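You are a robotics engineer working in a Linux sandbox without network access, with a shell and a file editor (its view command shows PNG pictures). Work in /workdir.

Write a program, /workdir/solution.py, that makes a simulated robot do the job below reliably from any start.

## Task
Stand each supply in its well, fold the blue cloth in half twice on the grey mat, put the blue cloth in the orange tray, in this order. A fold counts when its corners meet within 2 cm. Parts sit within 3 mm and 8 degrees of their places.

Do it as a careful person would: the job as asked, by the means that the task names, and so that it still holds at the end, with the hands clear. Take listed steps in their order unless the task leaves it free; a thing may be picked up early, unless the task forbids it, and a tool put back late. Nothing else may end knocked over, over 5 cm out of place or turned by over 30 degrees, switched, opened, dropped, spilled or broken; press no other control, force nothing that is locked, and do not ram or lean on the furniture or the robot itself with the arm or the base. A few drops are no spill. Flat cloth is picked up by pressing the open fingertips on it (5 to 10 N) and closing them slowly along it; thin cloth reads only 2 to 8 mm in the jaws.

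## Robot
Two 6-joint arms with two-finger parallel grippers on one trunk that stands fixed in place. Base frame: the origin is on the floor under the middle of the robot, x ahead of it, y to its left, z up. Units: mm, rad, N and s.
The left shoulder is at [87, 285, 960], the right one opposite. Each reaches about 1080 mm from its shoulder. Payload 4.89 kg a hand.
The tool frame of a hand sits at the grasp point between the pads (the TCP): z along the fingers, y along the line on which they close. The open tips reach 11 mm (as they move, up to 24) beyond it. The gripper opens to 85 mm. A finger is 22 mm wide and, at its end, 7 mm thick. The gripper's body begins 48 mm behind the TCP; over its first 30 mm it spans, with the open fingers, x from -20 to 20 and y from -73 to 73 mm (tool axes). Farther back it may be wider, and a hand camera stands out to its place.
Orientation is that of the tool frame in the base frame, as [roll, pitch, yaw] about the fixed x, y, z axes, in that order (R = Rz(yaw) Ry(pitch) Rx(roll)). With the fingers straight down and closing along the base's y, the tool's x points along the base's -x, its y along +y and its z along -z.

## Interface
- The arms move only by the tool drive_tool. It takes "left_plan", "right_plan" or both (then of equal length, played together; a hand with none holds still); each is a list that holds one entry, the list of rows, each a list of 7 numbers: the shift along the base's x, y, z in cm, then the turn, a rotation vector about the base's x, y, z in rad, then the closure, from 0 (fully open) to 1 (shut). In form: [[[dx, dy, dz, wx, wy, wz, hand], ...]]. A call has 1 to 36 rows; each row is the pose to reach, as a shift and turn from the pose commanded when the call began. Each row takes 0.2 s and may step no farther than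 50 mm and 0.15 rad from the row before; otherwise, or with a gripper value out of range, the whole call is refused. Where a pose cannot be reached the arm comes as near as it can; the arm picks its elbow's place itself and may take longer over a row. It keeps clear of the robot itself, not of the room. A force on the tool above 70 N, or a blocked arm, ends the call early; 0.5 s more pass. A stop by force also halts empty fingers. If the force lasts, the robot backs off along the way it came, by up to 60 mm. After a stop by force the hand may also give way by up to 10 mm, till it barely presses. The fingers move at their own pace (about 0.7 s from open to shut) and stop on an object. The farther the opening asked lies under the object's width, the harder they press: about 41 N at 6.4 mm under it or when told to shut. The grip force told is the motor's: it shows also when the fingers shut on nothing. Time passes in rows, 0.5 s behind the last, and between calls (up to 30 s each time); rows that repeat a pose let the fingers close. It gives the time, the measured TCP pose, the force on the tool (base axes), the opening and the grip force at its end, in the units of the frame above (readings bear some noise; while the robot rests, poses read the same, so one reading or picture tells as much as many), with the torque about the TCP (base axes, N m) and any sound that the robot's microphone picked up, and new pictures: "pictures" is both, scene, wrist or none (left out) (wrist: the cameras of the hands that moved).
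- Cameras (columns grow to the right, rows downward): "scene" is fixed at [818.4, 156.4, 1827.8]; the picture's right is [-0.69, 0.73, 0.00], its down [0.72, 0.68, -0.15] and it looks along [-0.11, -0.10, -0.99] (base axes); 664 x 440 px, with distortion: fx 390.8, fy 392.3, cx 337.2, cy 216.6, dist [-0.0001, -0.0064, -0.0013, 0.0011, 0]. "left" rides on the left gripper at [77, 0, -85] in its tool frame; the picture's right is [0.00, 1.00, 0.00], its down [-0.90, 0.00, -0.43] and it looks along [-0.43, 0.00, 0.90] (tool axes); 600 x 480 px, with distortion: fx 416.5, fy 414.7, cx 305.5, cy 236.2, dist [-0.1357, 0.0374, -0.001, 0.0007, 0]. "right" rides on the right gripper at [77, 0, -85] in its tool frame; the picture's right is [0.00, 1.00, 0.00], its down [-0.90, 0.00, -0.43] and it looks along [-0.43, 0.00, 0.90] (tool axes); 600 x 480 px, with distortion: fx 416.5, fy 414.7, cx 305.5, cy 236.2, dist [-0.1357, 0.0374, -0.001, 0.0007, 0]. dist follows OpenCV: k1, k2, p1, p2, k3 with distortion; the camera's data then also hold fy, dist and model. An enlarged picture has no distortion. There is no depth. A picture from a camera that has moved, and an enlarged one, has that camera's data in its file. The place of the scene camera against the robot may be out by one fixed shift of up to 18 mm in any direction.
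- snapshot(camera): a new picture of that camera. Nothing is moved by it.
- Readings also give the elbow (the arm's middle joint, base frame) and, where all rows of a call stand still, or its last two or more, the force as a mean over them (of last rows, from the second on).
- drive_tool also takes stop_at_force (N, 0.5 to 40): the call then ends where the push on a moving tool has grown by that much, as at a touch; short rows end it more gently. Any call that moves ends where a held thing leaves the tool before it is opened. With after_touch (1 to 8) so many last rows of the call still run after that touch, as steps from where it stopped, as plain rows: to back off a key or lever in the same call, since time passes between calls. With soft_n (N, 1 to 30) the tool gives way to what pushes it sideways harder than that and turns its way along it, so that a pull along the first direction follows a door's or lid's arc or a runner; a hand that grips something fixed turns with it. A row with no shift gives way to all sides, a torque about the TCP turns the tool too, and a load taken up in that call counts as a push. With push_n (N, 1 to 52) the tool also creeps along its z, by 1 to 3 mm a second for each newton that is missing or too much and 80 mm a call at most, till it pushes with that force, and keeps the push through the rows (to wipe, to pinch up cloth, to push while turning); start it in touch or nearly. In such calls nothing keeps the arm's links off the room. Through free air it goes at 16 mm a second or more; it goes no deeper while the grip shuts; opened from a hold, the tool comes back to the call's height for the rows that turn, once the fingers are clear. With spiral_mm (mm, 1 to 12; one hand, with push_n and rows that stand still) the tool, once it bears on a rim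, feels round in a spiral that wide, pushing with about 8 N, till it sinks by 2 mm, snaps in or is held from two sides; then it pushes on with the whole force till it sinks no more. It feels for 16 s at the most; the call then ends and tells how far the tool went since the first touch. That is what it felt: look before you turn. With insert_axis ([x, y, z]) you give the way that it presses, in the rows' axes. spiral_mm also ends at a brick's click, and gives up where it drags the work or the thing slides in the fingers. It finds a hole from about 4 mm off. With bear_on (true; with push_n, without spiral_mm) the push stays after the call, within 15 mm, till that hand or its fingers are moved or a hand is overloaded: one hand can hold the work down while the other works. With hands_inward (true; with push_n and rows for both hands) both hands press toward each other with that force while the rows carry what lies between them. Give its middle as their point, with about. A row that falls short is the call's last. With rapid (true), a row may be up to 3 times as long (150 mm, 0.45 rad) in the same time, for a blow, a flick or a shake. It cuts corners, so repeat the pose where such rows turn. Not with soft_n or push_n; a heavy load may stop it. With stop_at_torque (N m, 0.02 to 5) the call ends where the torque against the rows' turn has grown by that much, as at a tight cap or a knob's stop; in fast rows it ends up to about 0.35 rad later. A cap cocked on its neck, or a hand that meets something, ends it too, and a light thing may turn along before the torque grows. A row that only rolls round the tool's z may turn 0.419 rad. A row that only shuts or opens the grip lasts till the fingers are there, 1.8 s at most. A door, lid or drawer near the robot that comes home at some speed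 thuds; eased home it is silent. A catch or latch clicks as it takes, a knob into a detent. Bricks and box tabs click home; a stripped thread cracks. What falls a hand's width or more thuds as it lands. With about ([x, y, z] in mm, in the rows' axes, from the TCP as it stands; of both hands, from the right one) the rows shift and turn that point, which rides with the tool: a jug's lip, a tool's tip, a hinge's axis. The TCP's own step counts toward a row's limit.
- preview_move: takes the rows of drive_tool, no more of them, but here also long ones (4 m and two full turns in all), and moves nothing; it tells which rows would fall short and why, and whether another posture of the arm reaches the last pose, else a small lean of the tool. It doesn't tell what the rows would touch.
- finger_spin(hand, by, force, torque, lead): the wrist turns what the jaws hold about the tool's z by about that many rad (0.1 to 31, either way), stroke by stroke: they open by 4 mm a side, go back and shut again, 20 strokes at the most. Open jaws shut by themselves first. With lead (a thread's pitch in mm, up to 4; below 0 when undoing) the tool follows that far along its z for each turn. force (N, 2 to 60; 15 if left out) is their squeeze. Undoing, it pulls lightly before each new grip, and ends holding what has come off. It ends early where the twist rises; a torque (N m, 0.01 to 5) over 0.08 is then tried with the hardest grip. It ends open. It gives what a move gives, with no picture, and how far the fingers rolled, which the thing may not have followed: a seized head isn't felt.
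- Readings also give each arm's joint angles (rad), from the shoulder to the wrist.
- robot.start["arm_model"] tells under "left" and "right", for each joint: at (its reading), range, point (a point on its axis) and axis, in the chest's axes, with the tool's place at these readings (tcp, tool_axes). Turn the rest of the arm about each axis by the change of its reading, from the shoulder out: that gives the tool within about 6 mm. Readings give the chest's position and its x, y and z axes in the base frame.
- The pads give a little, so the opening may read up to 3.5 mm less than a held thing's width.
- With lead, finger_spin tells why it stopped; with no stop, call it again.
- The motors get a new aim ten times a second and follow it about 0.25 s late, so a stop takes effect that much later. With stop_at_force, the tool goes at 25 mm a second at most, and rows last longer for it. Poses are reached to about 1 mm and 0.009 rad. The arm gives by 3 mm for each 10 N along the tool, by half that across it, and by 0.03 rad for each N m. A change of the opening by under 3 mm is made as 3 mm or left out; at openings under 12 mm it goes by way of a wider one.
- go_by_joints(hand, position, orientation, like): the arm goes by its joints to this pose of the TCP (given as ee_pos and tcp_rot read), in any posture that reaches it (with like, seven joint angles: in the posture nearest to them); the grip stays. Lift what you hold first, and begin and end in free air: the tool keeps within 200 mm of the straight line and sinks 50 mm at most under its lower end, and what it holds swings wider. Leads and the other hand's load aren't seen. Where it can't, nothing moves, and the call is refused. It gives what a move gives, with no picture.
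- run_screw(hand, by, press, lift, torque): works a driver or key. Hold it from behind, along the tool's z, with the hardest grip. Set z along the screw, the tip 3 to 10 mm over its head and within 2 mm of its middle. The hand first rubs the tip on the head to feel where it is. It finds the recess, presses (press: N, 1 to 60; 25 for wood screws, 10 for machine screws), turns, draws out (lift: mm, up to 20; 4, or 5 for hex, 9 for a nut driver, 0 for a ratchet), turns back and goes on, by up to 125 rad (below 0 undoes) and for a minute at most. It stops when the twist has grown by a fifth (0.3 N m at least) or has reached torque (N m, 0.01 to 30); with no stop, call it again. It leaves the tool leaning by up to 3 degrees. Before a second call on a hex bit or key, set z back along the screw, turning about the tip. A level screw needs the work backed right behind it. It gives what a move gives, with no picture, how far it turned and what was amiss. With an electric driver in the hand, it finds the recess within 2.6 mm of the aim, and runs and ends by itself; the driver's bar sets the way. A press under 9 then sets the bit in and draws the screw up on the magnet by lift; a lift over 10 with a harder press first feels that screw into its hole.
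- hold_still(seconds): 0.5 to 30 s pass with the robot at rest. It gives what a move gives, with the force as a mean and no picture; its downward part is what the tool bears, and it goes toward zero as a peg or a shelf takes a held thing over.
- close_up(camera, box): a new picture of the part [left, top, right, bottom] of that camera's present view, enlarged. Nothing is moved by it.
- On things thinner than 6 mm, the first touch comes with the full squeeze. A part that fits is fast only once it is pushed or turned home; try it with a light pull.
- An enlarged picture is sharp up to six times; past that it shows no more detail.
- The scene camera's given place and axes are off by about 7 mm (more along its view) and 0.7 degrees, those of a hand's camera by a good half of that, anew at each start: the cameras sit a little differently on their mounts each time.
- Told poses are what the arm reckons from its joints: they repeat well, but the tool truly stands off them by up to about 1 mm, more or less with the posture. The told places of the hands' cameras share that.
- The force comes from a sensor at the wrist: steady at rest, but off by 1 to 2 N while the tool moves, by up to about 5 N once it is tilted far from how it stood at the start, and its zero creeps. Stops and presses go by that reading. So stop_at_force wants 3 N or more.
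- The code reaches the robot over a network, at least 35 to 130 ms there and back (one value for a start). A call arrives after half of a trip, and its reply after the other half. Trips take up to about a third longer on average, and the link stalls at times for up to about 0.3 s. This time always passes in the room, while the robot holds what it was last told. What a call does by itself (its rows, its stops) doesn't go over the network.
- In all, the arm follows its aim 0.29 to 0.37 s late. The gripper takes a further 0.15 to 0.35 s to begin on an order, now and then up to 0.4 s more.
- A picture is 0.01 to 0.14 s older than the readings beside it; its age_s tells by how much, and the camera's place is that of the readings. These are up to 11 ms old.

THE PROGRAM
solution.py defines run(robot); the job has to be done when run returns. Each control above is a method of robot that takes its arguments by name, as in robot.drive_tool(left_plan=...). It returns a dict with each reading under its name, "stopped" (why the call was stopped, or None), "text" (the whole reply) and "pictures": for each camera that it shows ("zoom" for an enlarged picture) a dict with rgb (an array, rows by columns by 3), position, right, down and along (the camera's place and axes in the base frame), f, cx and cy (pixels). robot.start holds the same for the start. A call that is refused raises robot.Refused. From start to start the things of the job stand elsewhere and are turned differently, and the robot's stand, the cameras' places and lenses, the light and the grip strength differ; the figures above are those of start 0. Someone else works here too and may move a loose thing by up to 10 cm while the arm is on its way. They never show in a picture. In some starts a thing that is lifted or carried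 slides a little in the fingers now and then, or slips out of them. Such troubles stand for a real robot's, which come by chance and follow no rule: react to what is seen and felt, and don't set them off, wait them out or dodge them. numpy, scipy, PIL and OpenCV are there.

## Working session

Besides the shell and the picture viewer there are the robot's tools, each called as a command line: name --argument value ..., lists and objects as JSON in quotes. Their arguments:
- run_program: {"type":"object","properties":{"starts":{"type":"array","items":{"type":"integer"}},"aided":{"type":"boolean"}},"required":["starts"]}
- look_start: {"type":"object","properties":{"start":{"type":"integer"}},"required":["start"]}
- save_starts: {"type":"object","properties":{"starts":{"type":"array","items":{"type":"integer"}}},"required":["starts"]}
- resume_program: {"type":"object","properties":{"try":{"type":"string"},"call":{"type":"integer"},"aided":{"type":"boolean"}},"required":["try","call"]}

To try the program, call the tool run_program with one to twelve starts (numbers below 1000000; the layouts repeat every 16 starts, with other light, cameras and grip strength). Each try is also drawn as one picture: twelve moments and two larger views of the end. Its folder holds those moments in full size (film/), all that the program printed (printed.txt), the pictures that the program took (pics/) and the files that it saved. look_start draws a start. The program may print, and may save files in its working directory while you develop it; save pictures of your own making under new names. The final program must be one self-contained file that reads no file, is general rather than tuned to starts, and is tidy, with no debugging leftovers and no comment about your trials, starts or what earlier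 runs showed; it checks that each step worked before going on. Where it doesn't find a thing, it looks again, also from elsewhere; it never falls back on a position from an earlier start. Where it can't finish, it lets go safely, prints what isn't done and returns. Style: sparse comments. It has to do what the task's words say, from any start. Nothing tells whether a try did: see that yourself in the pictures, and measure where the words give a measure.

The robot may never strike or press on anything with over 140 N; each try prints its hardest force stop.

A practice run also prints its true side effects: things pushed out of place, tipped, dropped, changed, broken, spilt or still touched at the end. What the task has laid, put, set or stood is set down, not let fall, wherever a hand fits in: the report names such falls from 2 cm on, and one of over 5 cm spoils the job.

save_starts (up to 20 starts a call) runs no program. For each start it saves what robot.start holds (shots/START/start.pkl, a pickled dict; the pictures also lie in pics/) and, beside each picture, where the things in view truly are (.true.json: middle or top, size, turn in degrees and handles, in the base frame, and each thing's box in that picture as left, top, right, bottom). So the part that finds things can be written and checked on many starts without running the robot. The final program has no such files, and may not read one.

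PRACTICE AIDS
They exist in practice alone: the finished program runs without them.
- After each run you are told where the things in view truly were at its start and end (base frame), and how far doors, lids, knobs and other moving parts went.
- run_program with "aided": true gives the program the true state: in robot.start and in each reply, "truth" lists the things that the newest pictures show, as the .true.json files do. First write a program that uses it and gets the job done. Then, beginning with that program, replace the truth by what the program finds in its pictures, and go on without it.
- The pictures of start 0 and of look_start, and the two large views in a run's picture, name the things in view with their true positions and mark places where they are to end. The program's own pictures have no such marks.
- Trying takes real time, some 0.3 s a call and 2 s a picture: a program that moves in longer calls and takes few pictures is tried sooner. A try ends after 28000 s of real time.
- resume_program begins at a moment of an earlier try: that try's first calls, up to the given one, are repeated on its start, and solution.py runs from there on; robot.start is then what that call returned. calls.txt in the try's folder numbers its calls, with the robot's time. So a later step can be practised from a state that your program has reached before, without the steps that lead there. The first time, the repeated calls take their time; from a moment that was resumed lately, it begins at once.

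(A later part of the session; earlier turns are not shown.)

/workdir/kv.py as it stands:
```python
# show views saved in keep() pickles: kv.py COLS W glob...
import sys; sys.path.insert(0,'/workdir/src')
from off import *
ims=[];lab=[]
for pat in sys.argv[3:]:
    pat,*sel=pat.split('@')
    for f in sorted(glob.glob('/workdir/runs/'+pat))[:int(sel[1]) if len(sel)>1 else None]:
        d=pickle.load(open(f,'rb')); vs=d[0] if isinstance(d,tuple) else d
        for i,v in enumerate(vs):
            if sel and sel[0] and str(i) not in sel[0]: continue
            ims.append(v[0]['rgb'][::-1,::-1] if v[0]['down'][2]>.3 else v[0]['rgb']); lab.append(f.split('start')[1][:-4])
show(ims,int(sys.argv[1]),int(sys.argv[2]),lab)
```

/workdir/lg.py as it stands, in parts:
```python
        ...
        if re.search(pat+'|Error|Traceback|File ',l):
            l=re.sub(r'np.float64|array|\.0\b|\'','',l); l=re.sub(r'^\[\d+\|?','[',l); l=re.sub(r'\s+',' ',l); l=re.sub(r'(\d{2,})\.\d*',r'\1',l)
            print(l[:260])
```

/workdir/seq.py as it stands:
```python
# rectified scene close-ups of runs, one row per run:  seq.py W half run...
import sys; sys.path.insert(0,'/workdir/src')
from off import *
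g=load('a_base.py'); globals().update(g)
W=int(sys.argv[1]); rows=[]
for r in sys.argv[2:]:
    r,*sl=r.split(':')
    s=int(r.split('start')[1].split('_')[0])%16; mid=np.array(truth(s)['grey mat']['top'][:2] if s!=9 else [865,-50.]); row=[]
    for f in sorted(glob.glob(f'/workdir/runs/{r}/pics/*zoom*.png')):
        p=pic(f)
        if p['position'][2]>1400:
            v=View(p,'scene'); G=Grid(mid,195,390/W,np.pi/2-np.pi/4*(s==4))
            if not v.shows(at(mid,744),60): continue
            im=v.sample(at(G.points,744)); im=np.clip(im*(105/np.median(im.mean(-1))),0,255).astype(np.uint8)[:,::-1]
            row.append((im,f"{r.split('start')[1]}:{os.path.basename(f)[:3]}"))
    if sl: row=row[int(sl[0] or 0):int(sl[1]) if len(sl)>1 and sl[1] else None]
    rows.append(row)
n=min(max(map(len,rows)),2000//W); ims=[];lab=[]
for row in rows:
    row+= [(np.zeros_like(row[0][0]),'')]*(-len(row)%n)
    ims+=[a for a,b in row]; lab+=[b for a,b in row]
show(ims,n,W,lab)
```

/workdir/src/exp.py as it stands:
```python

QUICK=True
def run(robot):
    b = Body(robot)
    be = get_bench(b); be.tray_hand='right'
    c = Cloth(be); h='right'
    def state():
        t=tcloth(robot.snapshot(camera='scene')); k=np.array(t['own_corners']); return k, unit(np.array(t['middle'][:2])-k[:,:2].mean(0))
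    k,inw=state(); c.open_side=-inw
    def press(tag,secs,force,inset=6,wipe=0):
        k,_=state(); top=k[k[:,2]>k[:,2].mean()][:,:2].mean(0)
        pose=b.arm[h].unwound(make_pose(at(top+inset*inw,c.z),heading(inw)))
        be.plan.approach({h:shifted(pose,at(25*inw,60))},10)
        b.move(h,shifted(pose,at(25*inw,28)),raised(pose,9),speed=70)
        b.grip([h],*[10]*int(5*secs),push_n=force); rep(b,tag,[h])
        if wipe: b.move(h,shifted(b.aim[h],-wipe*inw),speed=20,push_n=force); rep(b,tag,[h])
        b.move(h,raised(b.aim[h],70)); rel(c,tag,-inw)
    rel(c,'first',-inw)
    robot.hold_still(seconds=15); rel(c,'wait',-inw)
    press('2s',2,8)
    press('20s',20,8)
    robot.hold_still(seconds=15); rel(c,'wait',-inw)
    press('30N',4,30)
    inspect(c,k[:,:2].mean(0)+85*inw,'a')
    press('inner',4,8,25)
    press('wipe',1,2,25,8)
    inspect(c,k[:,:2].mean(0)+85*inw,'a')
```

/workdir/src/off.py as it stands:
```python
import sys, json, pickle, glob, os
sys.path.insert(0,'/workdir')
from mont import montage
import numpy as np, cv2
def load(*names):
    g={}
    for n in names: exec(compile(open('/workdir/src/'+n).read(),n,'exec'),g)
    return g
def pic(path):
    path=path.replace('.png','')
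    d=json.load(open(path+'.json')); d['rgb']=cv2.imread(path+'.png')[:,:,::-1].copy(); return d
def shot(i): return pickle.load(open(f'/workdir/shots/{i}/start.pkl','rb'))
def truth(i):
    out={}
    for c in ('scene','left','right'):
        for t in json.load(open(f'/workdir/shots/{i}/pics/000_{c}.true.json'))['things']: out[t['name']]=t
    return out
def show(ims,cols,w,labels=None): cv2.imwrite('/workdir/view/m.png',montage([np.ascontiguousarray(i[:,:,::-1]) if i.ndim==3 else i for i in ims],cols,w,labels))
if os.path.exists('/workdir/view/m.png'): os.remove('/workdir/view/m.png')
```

View /workdir/view/m.png

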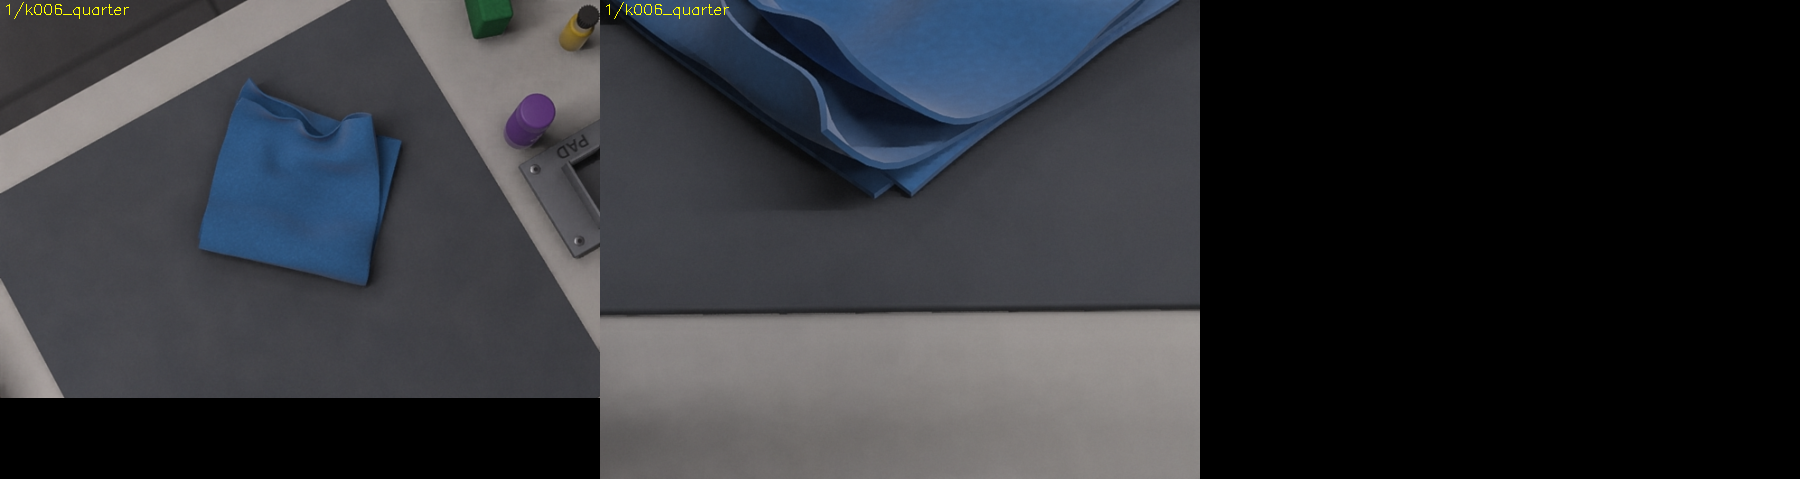

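```bash
cd /workdir && sed -i "s/np.array(t\['middle'\]\[:2\])/np.array([745.,-54])/" src/exp.py && ./build.sh a_base.py b_plan.py c_room.py d_see.py e_cloth.py dbg.py exp.py logwrap.py
```

```text
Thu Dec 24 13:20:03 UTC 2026
```

resume_program --try "029_start1" --call 71 --aided true

```text
start 1: the program ran to its end; ended at 251 s after 53 calls; force stops 0; side effects: none; picture: runs/032_start1/film.png
truly, at the start (base frame, mm): glue stick middle [794.0, 115.0, 784.0], turned 122.0 degrees; small alcohol bottle middle [672.0, 215.0, 792.0], turned 138.0 degrees; grease pot middle [664.0, 287.0, 768.0], turned -35.0 degrees; dust brush middle [751.0, 188.0, 779.0], turned -66.0 degrees; scouring block middle [697.0, 140.0, 770.0], turned 72.0 degrees; blue cloth middle [818.0, -71.0, 761.0], its own corners [[837.0, 34.0, 743.0], [848.0, -62.0, 743.0], [885.0, -140.0, 743.0], [724.0, -72.0, 743.0]], 30% lying open; grey mat top [815.0, -100.0, 742.0], turned -90.0 degrees; care tray top [800.0, -420.0, 744.0], turned -90.0 degrees; orange tray middle [800.0, -420.0, 751.0], turned -90.0 degrees
truly, at the end (base frame, mm): glue stick middle [794.0, 115.0, 784.0], turned 122.0 degrees; small alcohol bottle middle [672.0, 215.0, 792.0], turned 138.0 degrees; grease pot middle [664.0, 287.0, 768.0], turned -35.0 degrees; dust brush middle [751.0, 188.0, 779.0], turned -66.0 degrees; scouring block middle [697.0, 140.0, 770.0], turned 72.0 degrees; blue cloth middle [722.0, -53.0, 748.0], its own corners [[644.0, -53.0, 743.0], [635.0, -63.0, 751.0], [629.0, -44.0, 747.0], [644.0, -60.0, 744.0]], 29% lying open; grey mat top [815.0, -100.0, 742.0], turned -90.0 degrees; care tray top [800.0, -420.0, 744.0], turned -90.0 degrees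; orange tray middle [800.0, -420.0, 751.0], turned -90.0 degrees
```

```bash
cd /workdir && cut -c1-200 runs/032*/log.txt; python3 kv.py 3 600 '032*/k*_a.pkl'
```

```text
[3] REL first -1 -0 0|-5 4 20|6 -9 21|-1 6 1  0.26 gaps 21 26 6 17 24 20
[15] REL wait -1 -0 0|-5 4 20|6 -9 21|-1 6 1  0.26 gaps 21 26 6 17 24 20
[32|164.9] 2s: R(671.2 -51.8 746.0;0.01 0.00 -0.00) F(-2.6 -1.4 9.4) w9.6 ('666 -54 742|664 -59 745|652 -45 743|666 -61 743', 0.28, 768.0)
[36] REL 2s -5 -1 0|-0 5 5|9 -10 6|-4 6 1  0.28 gaps 9 22 7 18 18 6
[94|191.6] 20s: R(663.2 -52.3 745.3;-0.00 -0.00 0.01) F(-1.9 -1.7 8.7) w9.9 ('667 -54 742|663 -60 744|653 -44 743|666 -61 743', 0.28, 768.0)
[98] REL 20s -5 -1 0|0 6 5|9 -11 5|-5 6 1  0.28 gaps 10 22 7 19 18 6
[112] REL wait -5 -1 0|0 6 5|9 -11 5|-5 6 1  0.28 gaps 10 22 7 19 18 6
[131|216.5] 30N: R(663.1 -52.1 744.3;0.01 0.01 -0.01) F(-6.0 -2.5 29.4) w10.7 ('667 -54 742|662 -60 743|653 -44 743|667 -61 742', 0.28, 767.0)
[135] REL 30N -5 -1 0|0 6 5|9 -11 5|-5 6 1  0.28 gaps 10 22 7 19 18 6
[168|234.1] inner: R(681.4 -52.5 746.4;0.01 -0.01 0.01) F(1.8 -0.7 8.9) w10.4 ('654 -54 743|645 -63 748|639 -45 743|654 -61 744', 0.29, 765.0)
[171] REL inner -6 -1 0|2 7 9|9 -12 4|-5 6 1  0.29 gaps 15 22 7 21 18 11
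[183|240.3] wipe: R(665.6 -54.3 747.4;-0.00 -0.00 -0.00) F(0.9 -0.2 2.4) w10.4 ('652 -54 743|643 -64 747|638 -44 743|652 -61 743', 0.29, 764.0)
[188|241.6] wipe: R(657.0 -53.8 747.8;-0.00 -0.00 -0.00) F(0.9 0.0 1.4) w10.4 ('644 -53 743|634 -63 747|630 -44 741|644 -60 743', 0.29, 764.0)
[192] REL wipe -6 -2 0|3 8 8|9 -11 4|-6 5 1  0.29 gaps 16 22 7 20 18 12
```

View /workdir/view/m.png

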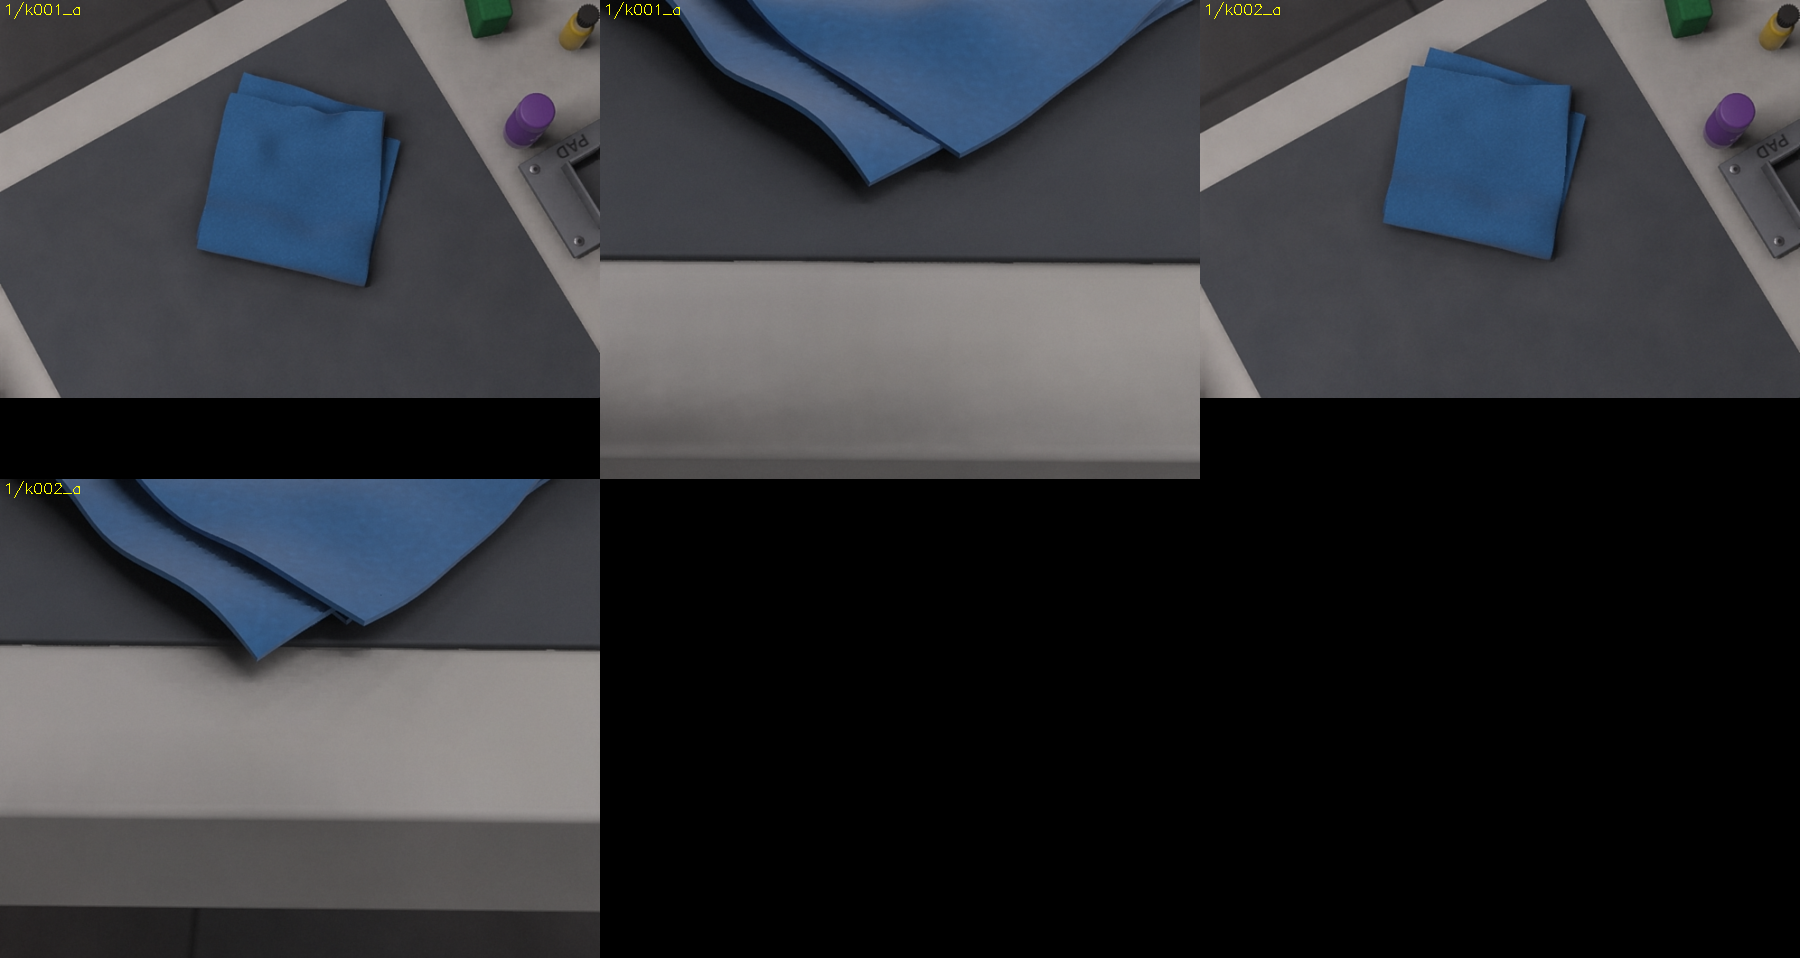

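```bash
cd /workdir; grep -l VARIANT runs/*/log.txt | tail -24 | while read f; do echo $f; grep -E "VARIANT|REL" $f | cut -c1-150; done
```

```text
runs/013_start15/log.txt
[0] VARIANT ins=(22,22)
runs/014_start15/log.txt
[67] VARIANT ins=None
runs/015_start15/log.txt
[1] VARIANT ins=(10,10)
runs/016_start15/log.txt
[116] VARIANT seq=[(0,np.pi/4,48),(0,0,48)]
runs/017_start15/log.txt
[1] VARIANT seq=[(30,0,48),(20,np.pi/2,48)]
runs/018_start15/log.txt
[1] VARIANT seq=[('a',8,60),('a',12,70)]
runs/019_start15/log.txt
[0] VARIANT seq=[('e',12,66),('k',42,72)]
runs/020_start15/log.txt
[1] VARIANT seq=[('x',28,82),('x',28,82)]
runs/021_start15/log.txt
[1] VARIANT seq=[('c',28,82),('c',28,82)]
runs/023_start1/log.txt
[284] VARIANT mode=1,op=84,d=28,push=8
runs/024_start1/log.txt
[3] VARIANT mode=2,op=56,d=45,push=8
runs/025_start1/log.txt
[269] VARIANT d=36,s=55,lean=.7,d2=45,drop2=5
runs/026_start1/log.txt
[1] VARIANT d=28,s=30,lean=.7,d2=55,drop2=4
runs/027_start1/log.txt
[1] VARIANT d=42,s=0,ang=.785,lean=.7,d2=36,drop2=4
```

```bash
cd /workdir
for r in 030_start2 030_start26 030_start28 029_start0 029_start7 029_start3 029_start15; do echo == $r; grep -E "SEEN|corners|MOVE|pinch|up:|taut|extra|down|tugged" runs/$r/log.txt | head -9 | sed 's/array//g; s/np.float64//g' | cut -c1-240; done; python3 seq.py 240 030_start2 030_start26 030_start28 029_start0:0:6 029_start7:1 029_start3:1 029_start15:1:9
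```

```text
== 030_start2
[15] SEEN k1 [783. -86.] [178. 167.] 0.25 751 22 743|792 -55 743|854 -129 743|676 -105 743 open 0.3 gaps 87 180 147 97 183 126
[16] corners (([ 674., -104.,  744.]), -0.01, (2.28)) (([ 853., -130.,  744.]), -2.8, (1.92)) (([753.,  35., 757.]), -0.99, (0.8)) (([753.,  25., 738.]), -0.5, (0.59)) (([ 805., -191.,  746.]), 1.95, (0.55))
[20] MOVE 1.62 (250.0, 250.0) [([767.,  15.]), ([ 698., -104.])]
[50|23.7] pinch: L(771.0 8.0 744.0;2.15 0.10 -0.15) F(-2.0 0.9 7.6) w2.9 R(706.3 -103.4 744.4;-0.00 0.19 0.00) F(0.5 1.9 7.5) w2.3 ('759 24 743|796 -53 743|853 -136 743|684 -104 763', 0.27, 792.0)
[80|30.7] up: L(937.3 0.0 1004.9;2.35 0.31 -0.32) F(-0.7 -0.6 -0.2) w2.3 R(936.1 -103.3 1004.7;0.77 0.29 0.08) F(-0.2 0.0 -0.3) w2.3 ('914 13 986|918 -3 849|974 -75 790|917 -119 1022', 0.14, 1056.0)
[89|33.0] taut: L(936.6 13.1 1004.3;2.35 0.32 -0.27) F(-0.8 -2.5 -0.8) w2.3 R(935.8 -116.0 1005.2;0.77 0.27 0.07) F(0.6 2.2 -0.5) w2.3 stopped in row 8 (right hand ('913 27 985|919 11 848|970 -76 790|917 -131 1024', 0.14, 1055.0)
[89] extra -33.44
[114|41.2] down: L(670.3 46.0 753.3;2.35 0.13 -0.12) F(0.1 0.1 0.5) w60.3 R(668.1 -145.3 752.1;0.78 0.12 0.12) F(0.5 -0.3 0.3) w2.1 ('855 -133 746|928 -157 743|881 -208 743|653 -161 772', 0.38, 786.0)
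[133] SEEN k2 [ 784. -162.] [267. 137.] 0.34 856 -133 745|928 -157 743|881 -208 743|641 -150 745 open 0.39 gaps 76 247 216 69 79 287
== 030_start26
[15] SEEN k1 [833. -99.] [197. 165.] 0.29 831 24 743|843 -72 743|884 -159 743|717 -87 743 open 0.33 gaps 97 182 159 96 191 127
[16] corners (([720., -85., 744.]), -0.34, (2.23)) (([836.,  24., 758.]), -1.14, (0.93)) (([876.,   2., 766.]), -2.64, (0.6)) (([836.,  32., 737.]), -1.03, (0.4))
[19] MOVE 1.7 (250.0, 250.0) [([846.,   3.]), ([742., -93.])]
[63|22.4] pinch: L(849.7 -5.0 744.4;-1.13 0.08 -0.17) F(-1.5 0.8 9.3) w3.2 R(749.8 -95.4 745.3;-0.34 0.18 -0.06) F(-0.2 -0.8 7.7) w2.5 ('823 27 747|847 -78 743|878 -170 751|717 -90 756', 0.29, 783.0)
[98|29.6] up: L(940.6 -14.8 1003.9;-0.79 0.41 -0.22) F(-0.2 0.7 1.0) w3.2 R(941.0 -121.9 1004.0;0.78 0.29 0.08) F(-1.0 2.2 -0.6) w2.5 ('906 5 993|955 -8 847|970 -129 784|920 -148 1011', 0.16, 1040.0)
[107|32.1] taut: L(941.2 1.4 1003.3;-0.79 0.38 -0.19) F(0.1 -1.4 0.7) w3.2 R(940.7 -138.4 1004.4;0.78 0.26 0.06) F(-0.2 3.6 0.2) w2.5 stopped in row 10 (left hand ('906 21 994|957 11 846|962 -131 787|920 -164 1013', 0.15, 1038.0)
[107] extra -28.09
[131|40.3] down: L(673.6 27.2 753.6;-0.78 0.12 -0.12) F(0.3 0.4 0.8) w60.0 R(673.2 -163.4 752.3;0.78 0.12 0.11) F(-0.4 1.1 1.6) w2.5 ('865 -245 743|800 -79 743|884 -227 743|654 -190 762', 0.41, 779.0)
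[148] SEEN k2 [ 783. -132.] [248. 171.] 0.38 866 -245 743|800 -79 743|884 -227 743|640 -170 753 open 0.42 gaps 179 251 238 170 25 184
== 030_start28
[16] SEEN k1 [ 785. -181.] [180. 175.] 0.29 789 -45 744|797 -149 743|852 -239 743|670 -167 743 open 0.34 gaps 104 196 170 105 204 128
[16] corners (([ 668., -164.,  744.]), -0.2, (2.22)) (([ 851., -237.,  744.]), -3.1, (0.83)) (([788., -43., 747.]), -1.46, (0.5))
[17] MOVE 1.83 (250.0, 250.0) [([ 691., -169.]), ([ 827., -238.])]
[69|23.0] pinch: L(695.5 -169.9 744.5;-0.20 0.09 -0.03) F(-0.3 -1.9 7.9) w2.3 R(819.6 -237.6 744.8;0.04 -0.17 -0.01) F(-0.2 2.0 7.8) w2.7 ('793 -42 743|797 -149 743|854 -239 750|673 -164 754', 0.27, 796.0)
[95|30.1] up: L(715.9 16.4 1003.3;0.78 0.32 -0.07) F(-0.1 0.1 -0.9) w2.3 R(829.8 14.6 1005.3;-0.79 0.00 0.39) F(-0.1 0.7 -0.4) w2.7 ('707 -28 780|823 87 827|852 -11 1003|698 2 1010', 0.15, 1018.0)
[109|34.1] taut: L(677.9 16.6 1003.7;0.79 0.15 -0.04) F(0.4 0.3 -0.4) w2.3 R(867.6 14.9 1005.0;-0.79 0.13 0.27) F(-0.8 0.3 -0.3) w2.7 ('682 -24 779|878 71 819|890 -11 1009|661 2 1012', 0.19, 1015.0)
[109] extra -3.0
[137|42.0] down: L(677.4 -251.4 747.1;0.79 -0.08 -0.06) F(0.3 0.3 0.7) w2.3 R(867.0 -253.4 749.1;-0.79 -0.19 0.19) F(-0.1 1.0 0.4) w59.7 ('671 -115 743|723 50 741|643 -44 743|663 -265 760', 0.45, 784.0)
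[164] SEEN k2 [670. -93.] [300. 135.] 0.41 671 -115 743|723 50 741|643 -44 743|646 -259 743 open 0.45 gaps 173 215 146 123 76 318
== 029_start0
[15] SEEN k1 [830. -11.] [174. 150.] 0.26 841 119 757|834 20 743|895 -69 765|726 4 743 open 0.31 gaps 100 185 163 110 196 109
[15] corners (([726.,   8., 745.]), -0.33, (2.36)) (([892., -67., 776.]), 3.12, (0.82)) (([847., 123., 749.]), -0.86, (0.54)) (([844., 110., 764.]), -1.12, (0.5))
[18] MOVE 1.92 (250.0, 250.0) [([749.,  -0.]), ([868., -66.])]
[48|21.9] pinch: L(753.2 -2.1 743.6;-0.33 0.09 -0.03) F(-0.5 0.4 8.3) w1.6 R(864.3 -66.1 745.0;3.12 -0.09 0.01) F(-0.8 -1.0 8.0) w2.8 ('917 76 743|836 17 743|890 -67 758|735 4 754', 0.27, 787.0)
[69|28.7] up: L(775.1 136.1 1004.3;0.78 0.26 -0.13) F(0.2 0.2 0.3) w1.6 R(875.3 135.2 1003.2;2.35 0.14 0.65) F(-0.9 0.2 0.1) w2.8 ('860 222 830|791 159 860|892 111 1005|760 125 1014', 0.13, 1031.0)
[82|32.8] taut: L(739.4 136.5 1004.2;0.79 0.09 0.04) F(2.9 0.7 1.2) w1.6 R(910.3 135.9 1003.1;2.36 0.38 0.57) F(-3.8 0.8 -0.1) w2.8 stopped in row 18 (right han ('820 210 844|863 149 847|924 112 1009|725 123 1014', 0.22, 1017.0)
[82] extra -12.54
[101|38.8] down: L(743.6 -132.3 752.6;0.78 -0.32 -0.31) F(2.9 0.5 0.5) w1.6 R(909.1 -133.7 751.5;2.36 -0.05 0.06) F(-3.7 -0.1 -0.1) w2.8 ('824 66 743|895 -7 743|927 -152 762|736 -140 771', 0.47, 773.0)
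[116] SEEN k2 [863. -69.] [242. 157.] 0.5 825 68 743|895 -7 743|927 -158 745|748 -162 744 open 0.51 gaps 103 179 243 154 248 214
== 029_start7
[15] SEEN k1 [ 879. -113.] [182. 164.] 0.28 881 14 744|892 -81 743|944 -158 743|764 -114 743 open 0.32 gaps 96 185 173 93 183 132
[15] corners (([ 761., -112.,  744.]), -0.1, (2.27)) (([ 943., -160.,  741.]), -2.89, (1.26))
[17] MOVE 2.86 (250.0, 250.0) [([ 785., -114.]), ([ 920., -166.])]
[45|20.8] pinch: L(795.8 -115.5 747.7;-0.09 0.36 -0.04) F(1.0 0.2 9.0) w0.0 R(920.2 -165.2 743.2;0.26 0.01 -0.00) F(0.9 0.7 7.5) w3.2 ('882 15 744|898 -72 743|946 -160 757|763 -108 743', 0.26, 795.0)
[61] SEEN k2 [ 878. -111.] [183. 157.] 0.26 881 15 744|900 -69 743|947 -158 752|759 -119 743 open 0.31 gaps 86 192 181 101 185 150
[61] corners (([ 757., -117.,  744.]), -0.07, (1.91)) (([882.,  10., 743.]), -1.27, (1.38))
[62] MOVE 2.13 (250.0, 250.0) [([889., -13.]), ([ 781., -119.])]
[93|41.9] pinch: L(890.9 -18.8 745.1;-1.27 0.06 -0.16) F(-0.1 1.4 8.3) w3.6 R(780.8 -119.8 743.3;-0.07 0.00 -0.00) F(1.9 0.5 6.8) w2.5 ('871 20 749|904 -66 743|943 -168 745|777 -119 758', 0.27, 786.0)
[120|51.0] up: L(763.9 65.7 1005.2;0.78 0.23 0.03) F(1.0 1.2 0.5) w3.6 R(882.3 63.6 1002.2;2.35 0.18 0.42) F(0.7 0.0 1.1) w2.5 ('739 33 1005|759 85 845|894 100 788|882 54 1018', 0.17, 1038.0)
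== 029_start3
[15] SEEN k1 [778.  11.] [176. 173.] 0.26 741 140 744|780 48 743|845 -38 743|661 13 743 open 0.3 gaps 100 191 150 108 206 124
[15] corners (([663.,  15., 745.]), -0.3, (2.11)) (([849., -38., 741.]), -2.93, (1.18)) (([755., 133., 749.]), -0.57, (0.59)) (([746., 136., 761.]), -0.96, (0.47))
[19] MOVE 2.49 (250.0, 250.0) [([686.,   8.]), ([826., -43.])]
[61|31.2] pinch: R(695.8 6.0 745.9;-0.31 0.26 -0.08) F(-2.3 0.8 9.0) w2.2 L(822.1 -42.8 743.1;-2.92 -0.08 -0.02) F(-2.6 2.0 6.9) w2.5 ('742 142 743|780 48 743|832 -41 768|668 21 760', 0.24, 796.0)
[95|41.9] up: R(615.1 -3.6 1005.1;2.36 -0.09 0.29) F(1.2 -0.2 -0.2) w2.5 L(615.2 105.6 1004.4;-2.37 -0.06 -0.06) F(-0.2 -0.2 0.7) w2.5 ('602 -47 809|566 132 808|622 113 1029|632 -29 1020', 0.15, 1029.0)
[107|46.4] taut: L(615.3 145.7 1004.1;-2.37 -0.06 -0.07) F(-0.6 -2.0 0.6) w2.5 R(615.0 -43.9 1005.1;2.36 -0.20 0.20) F(1.2 2.5 -1.6) w2.5 stopped in row 20 (right han ('578 -61 811|604 132 803|622 153 1029|634 -68 1020', 0.15, 1029.0)
[107] extra -3.23
[122|52.4] down: R(882.7 -40.6 753.5;2.35 0.01 0.00) F(-0.9 0.4 0.1) w2.5 L(883.8 143.6 751.8;-2.36 -0.07 -0.06) F(0.1 -0.6 1.1) w2.5 ('687 -119 743|659 136 743|891 151 776|897 -61 777', 0.81, 777.0)
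[136] SEEN k2 [791.  25.] [257. 248.] 0.9 685 -118 743|660 135 743|897 161 764|917 -69 758 open 0.88 gaps 254 231 238 239 351 328
== 029_start15
[15] SEEN k1 [806.  42.] [175. 163.] 0.28 870 169 743|819 89 743|870 -8 743|696 70 743 open 0.34 gaps 95 191 200 110 177 124
[15] corners (([695.,  66., 745.]), -0.25, (2.33)) (([869., -12., 743.]), 3.13, (2.01)) (([867., 166., 749.]), -2.22, (1.17)) (([788., 110., 771.]), -2.44, (0.42))
[19] MOVE 4.68 (250.0, 250.0) [([718.,  60.]), ([845., -11.])]
[51|24.8] pinch: L(719.0 60.5 743.3;-0.25 0.01 -0.00) F(0.8 0.9 7.9) w2.4 R(841.7 -10.1 742.9;3.13 -0.09 0.00) F(0.5 0.6 8.0) w2.4 ('880 160 743|820 90 743|862 -10 757|691 70 748', 0.29, 798.0)
[84|36.2] up: L(829.6 -87.1 1003.2;-2.36 0.14 -0.26) F(-0.7 1.2 1.2) w2.1 R(717.0 -87.7 1003.9;-0.79 0.27 0.14) F(-0.3 0.0 -0.4) w2.4 ('849 -56 798|707 -164 805|705 -81 1017|850 -83 987', 0.16, 1019.0)
[97|41.3] taut: L(875.9 -87.0 1002.8;-2.36 0.30 -0.29) F(-2.1 1.6 1.0) w2.4 R(671.2 -88.0 1003.8;-0.79 0.17 0.03) F(1.7 -0.3 -0.6) w2.4 stopped in row 23 (right han ('874 -69 791|666 -122 799|660 -79 1017|878 -93 972', 0.15, 1020.0)
[97] extra 4.33
[114|47.2] down: L(873.8 181.3 751.7;-2.36 0.00 -0.00) F(-0.8 -0.4 1.3) w2.1 R(674.0 180.4 752.0;-0.79 0.12 -0.13) F(1.3 -0.2 0.3) w2.4 ('856 -43 743|670 -44 743|664 191 765|884 167 743', 0.76, 771.0)
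[131] SEEN k2 [770.  74.] [250. 231.] 0.8 856 -43 743|670 -44 743|660 205 749|892 163 743 open 0.8 gaps 186 236 209 249 316 304
```

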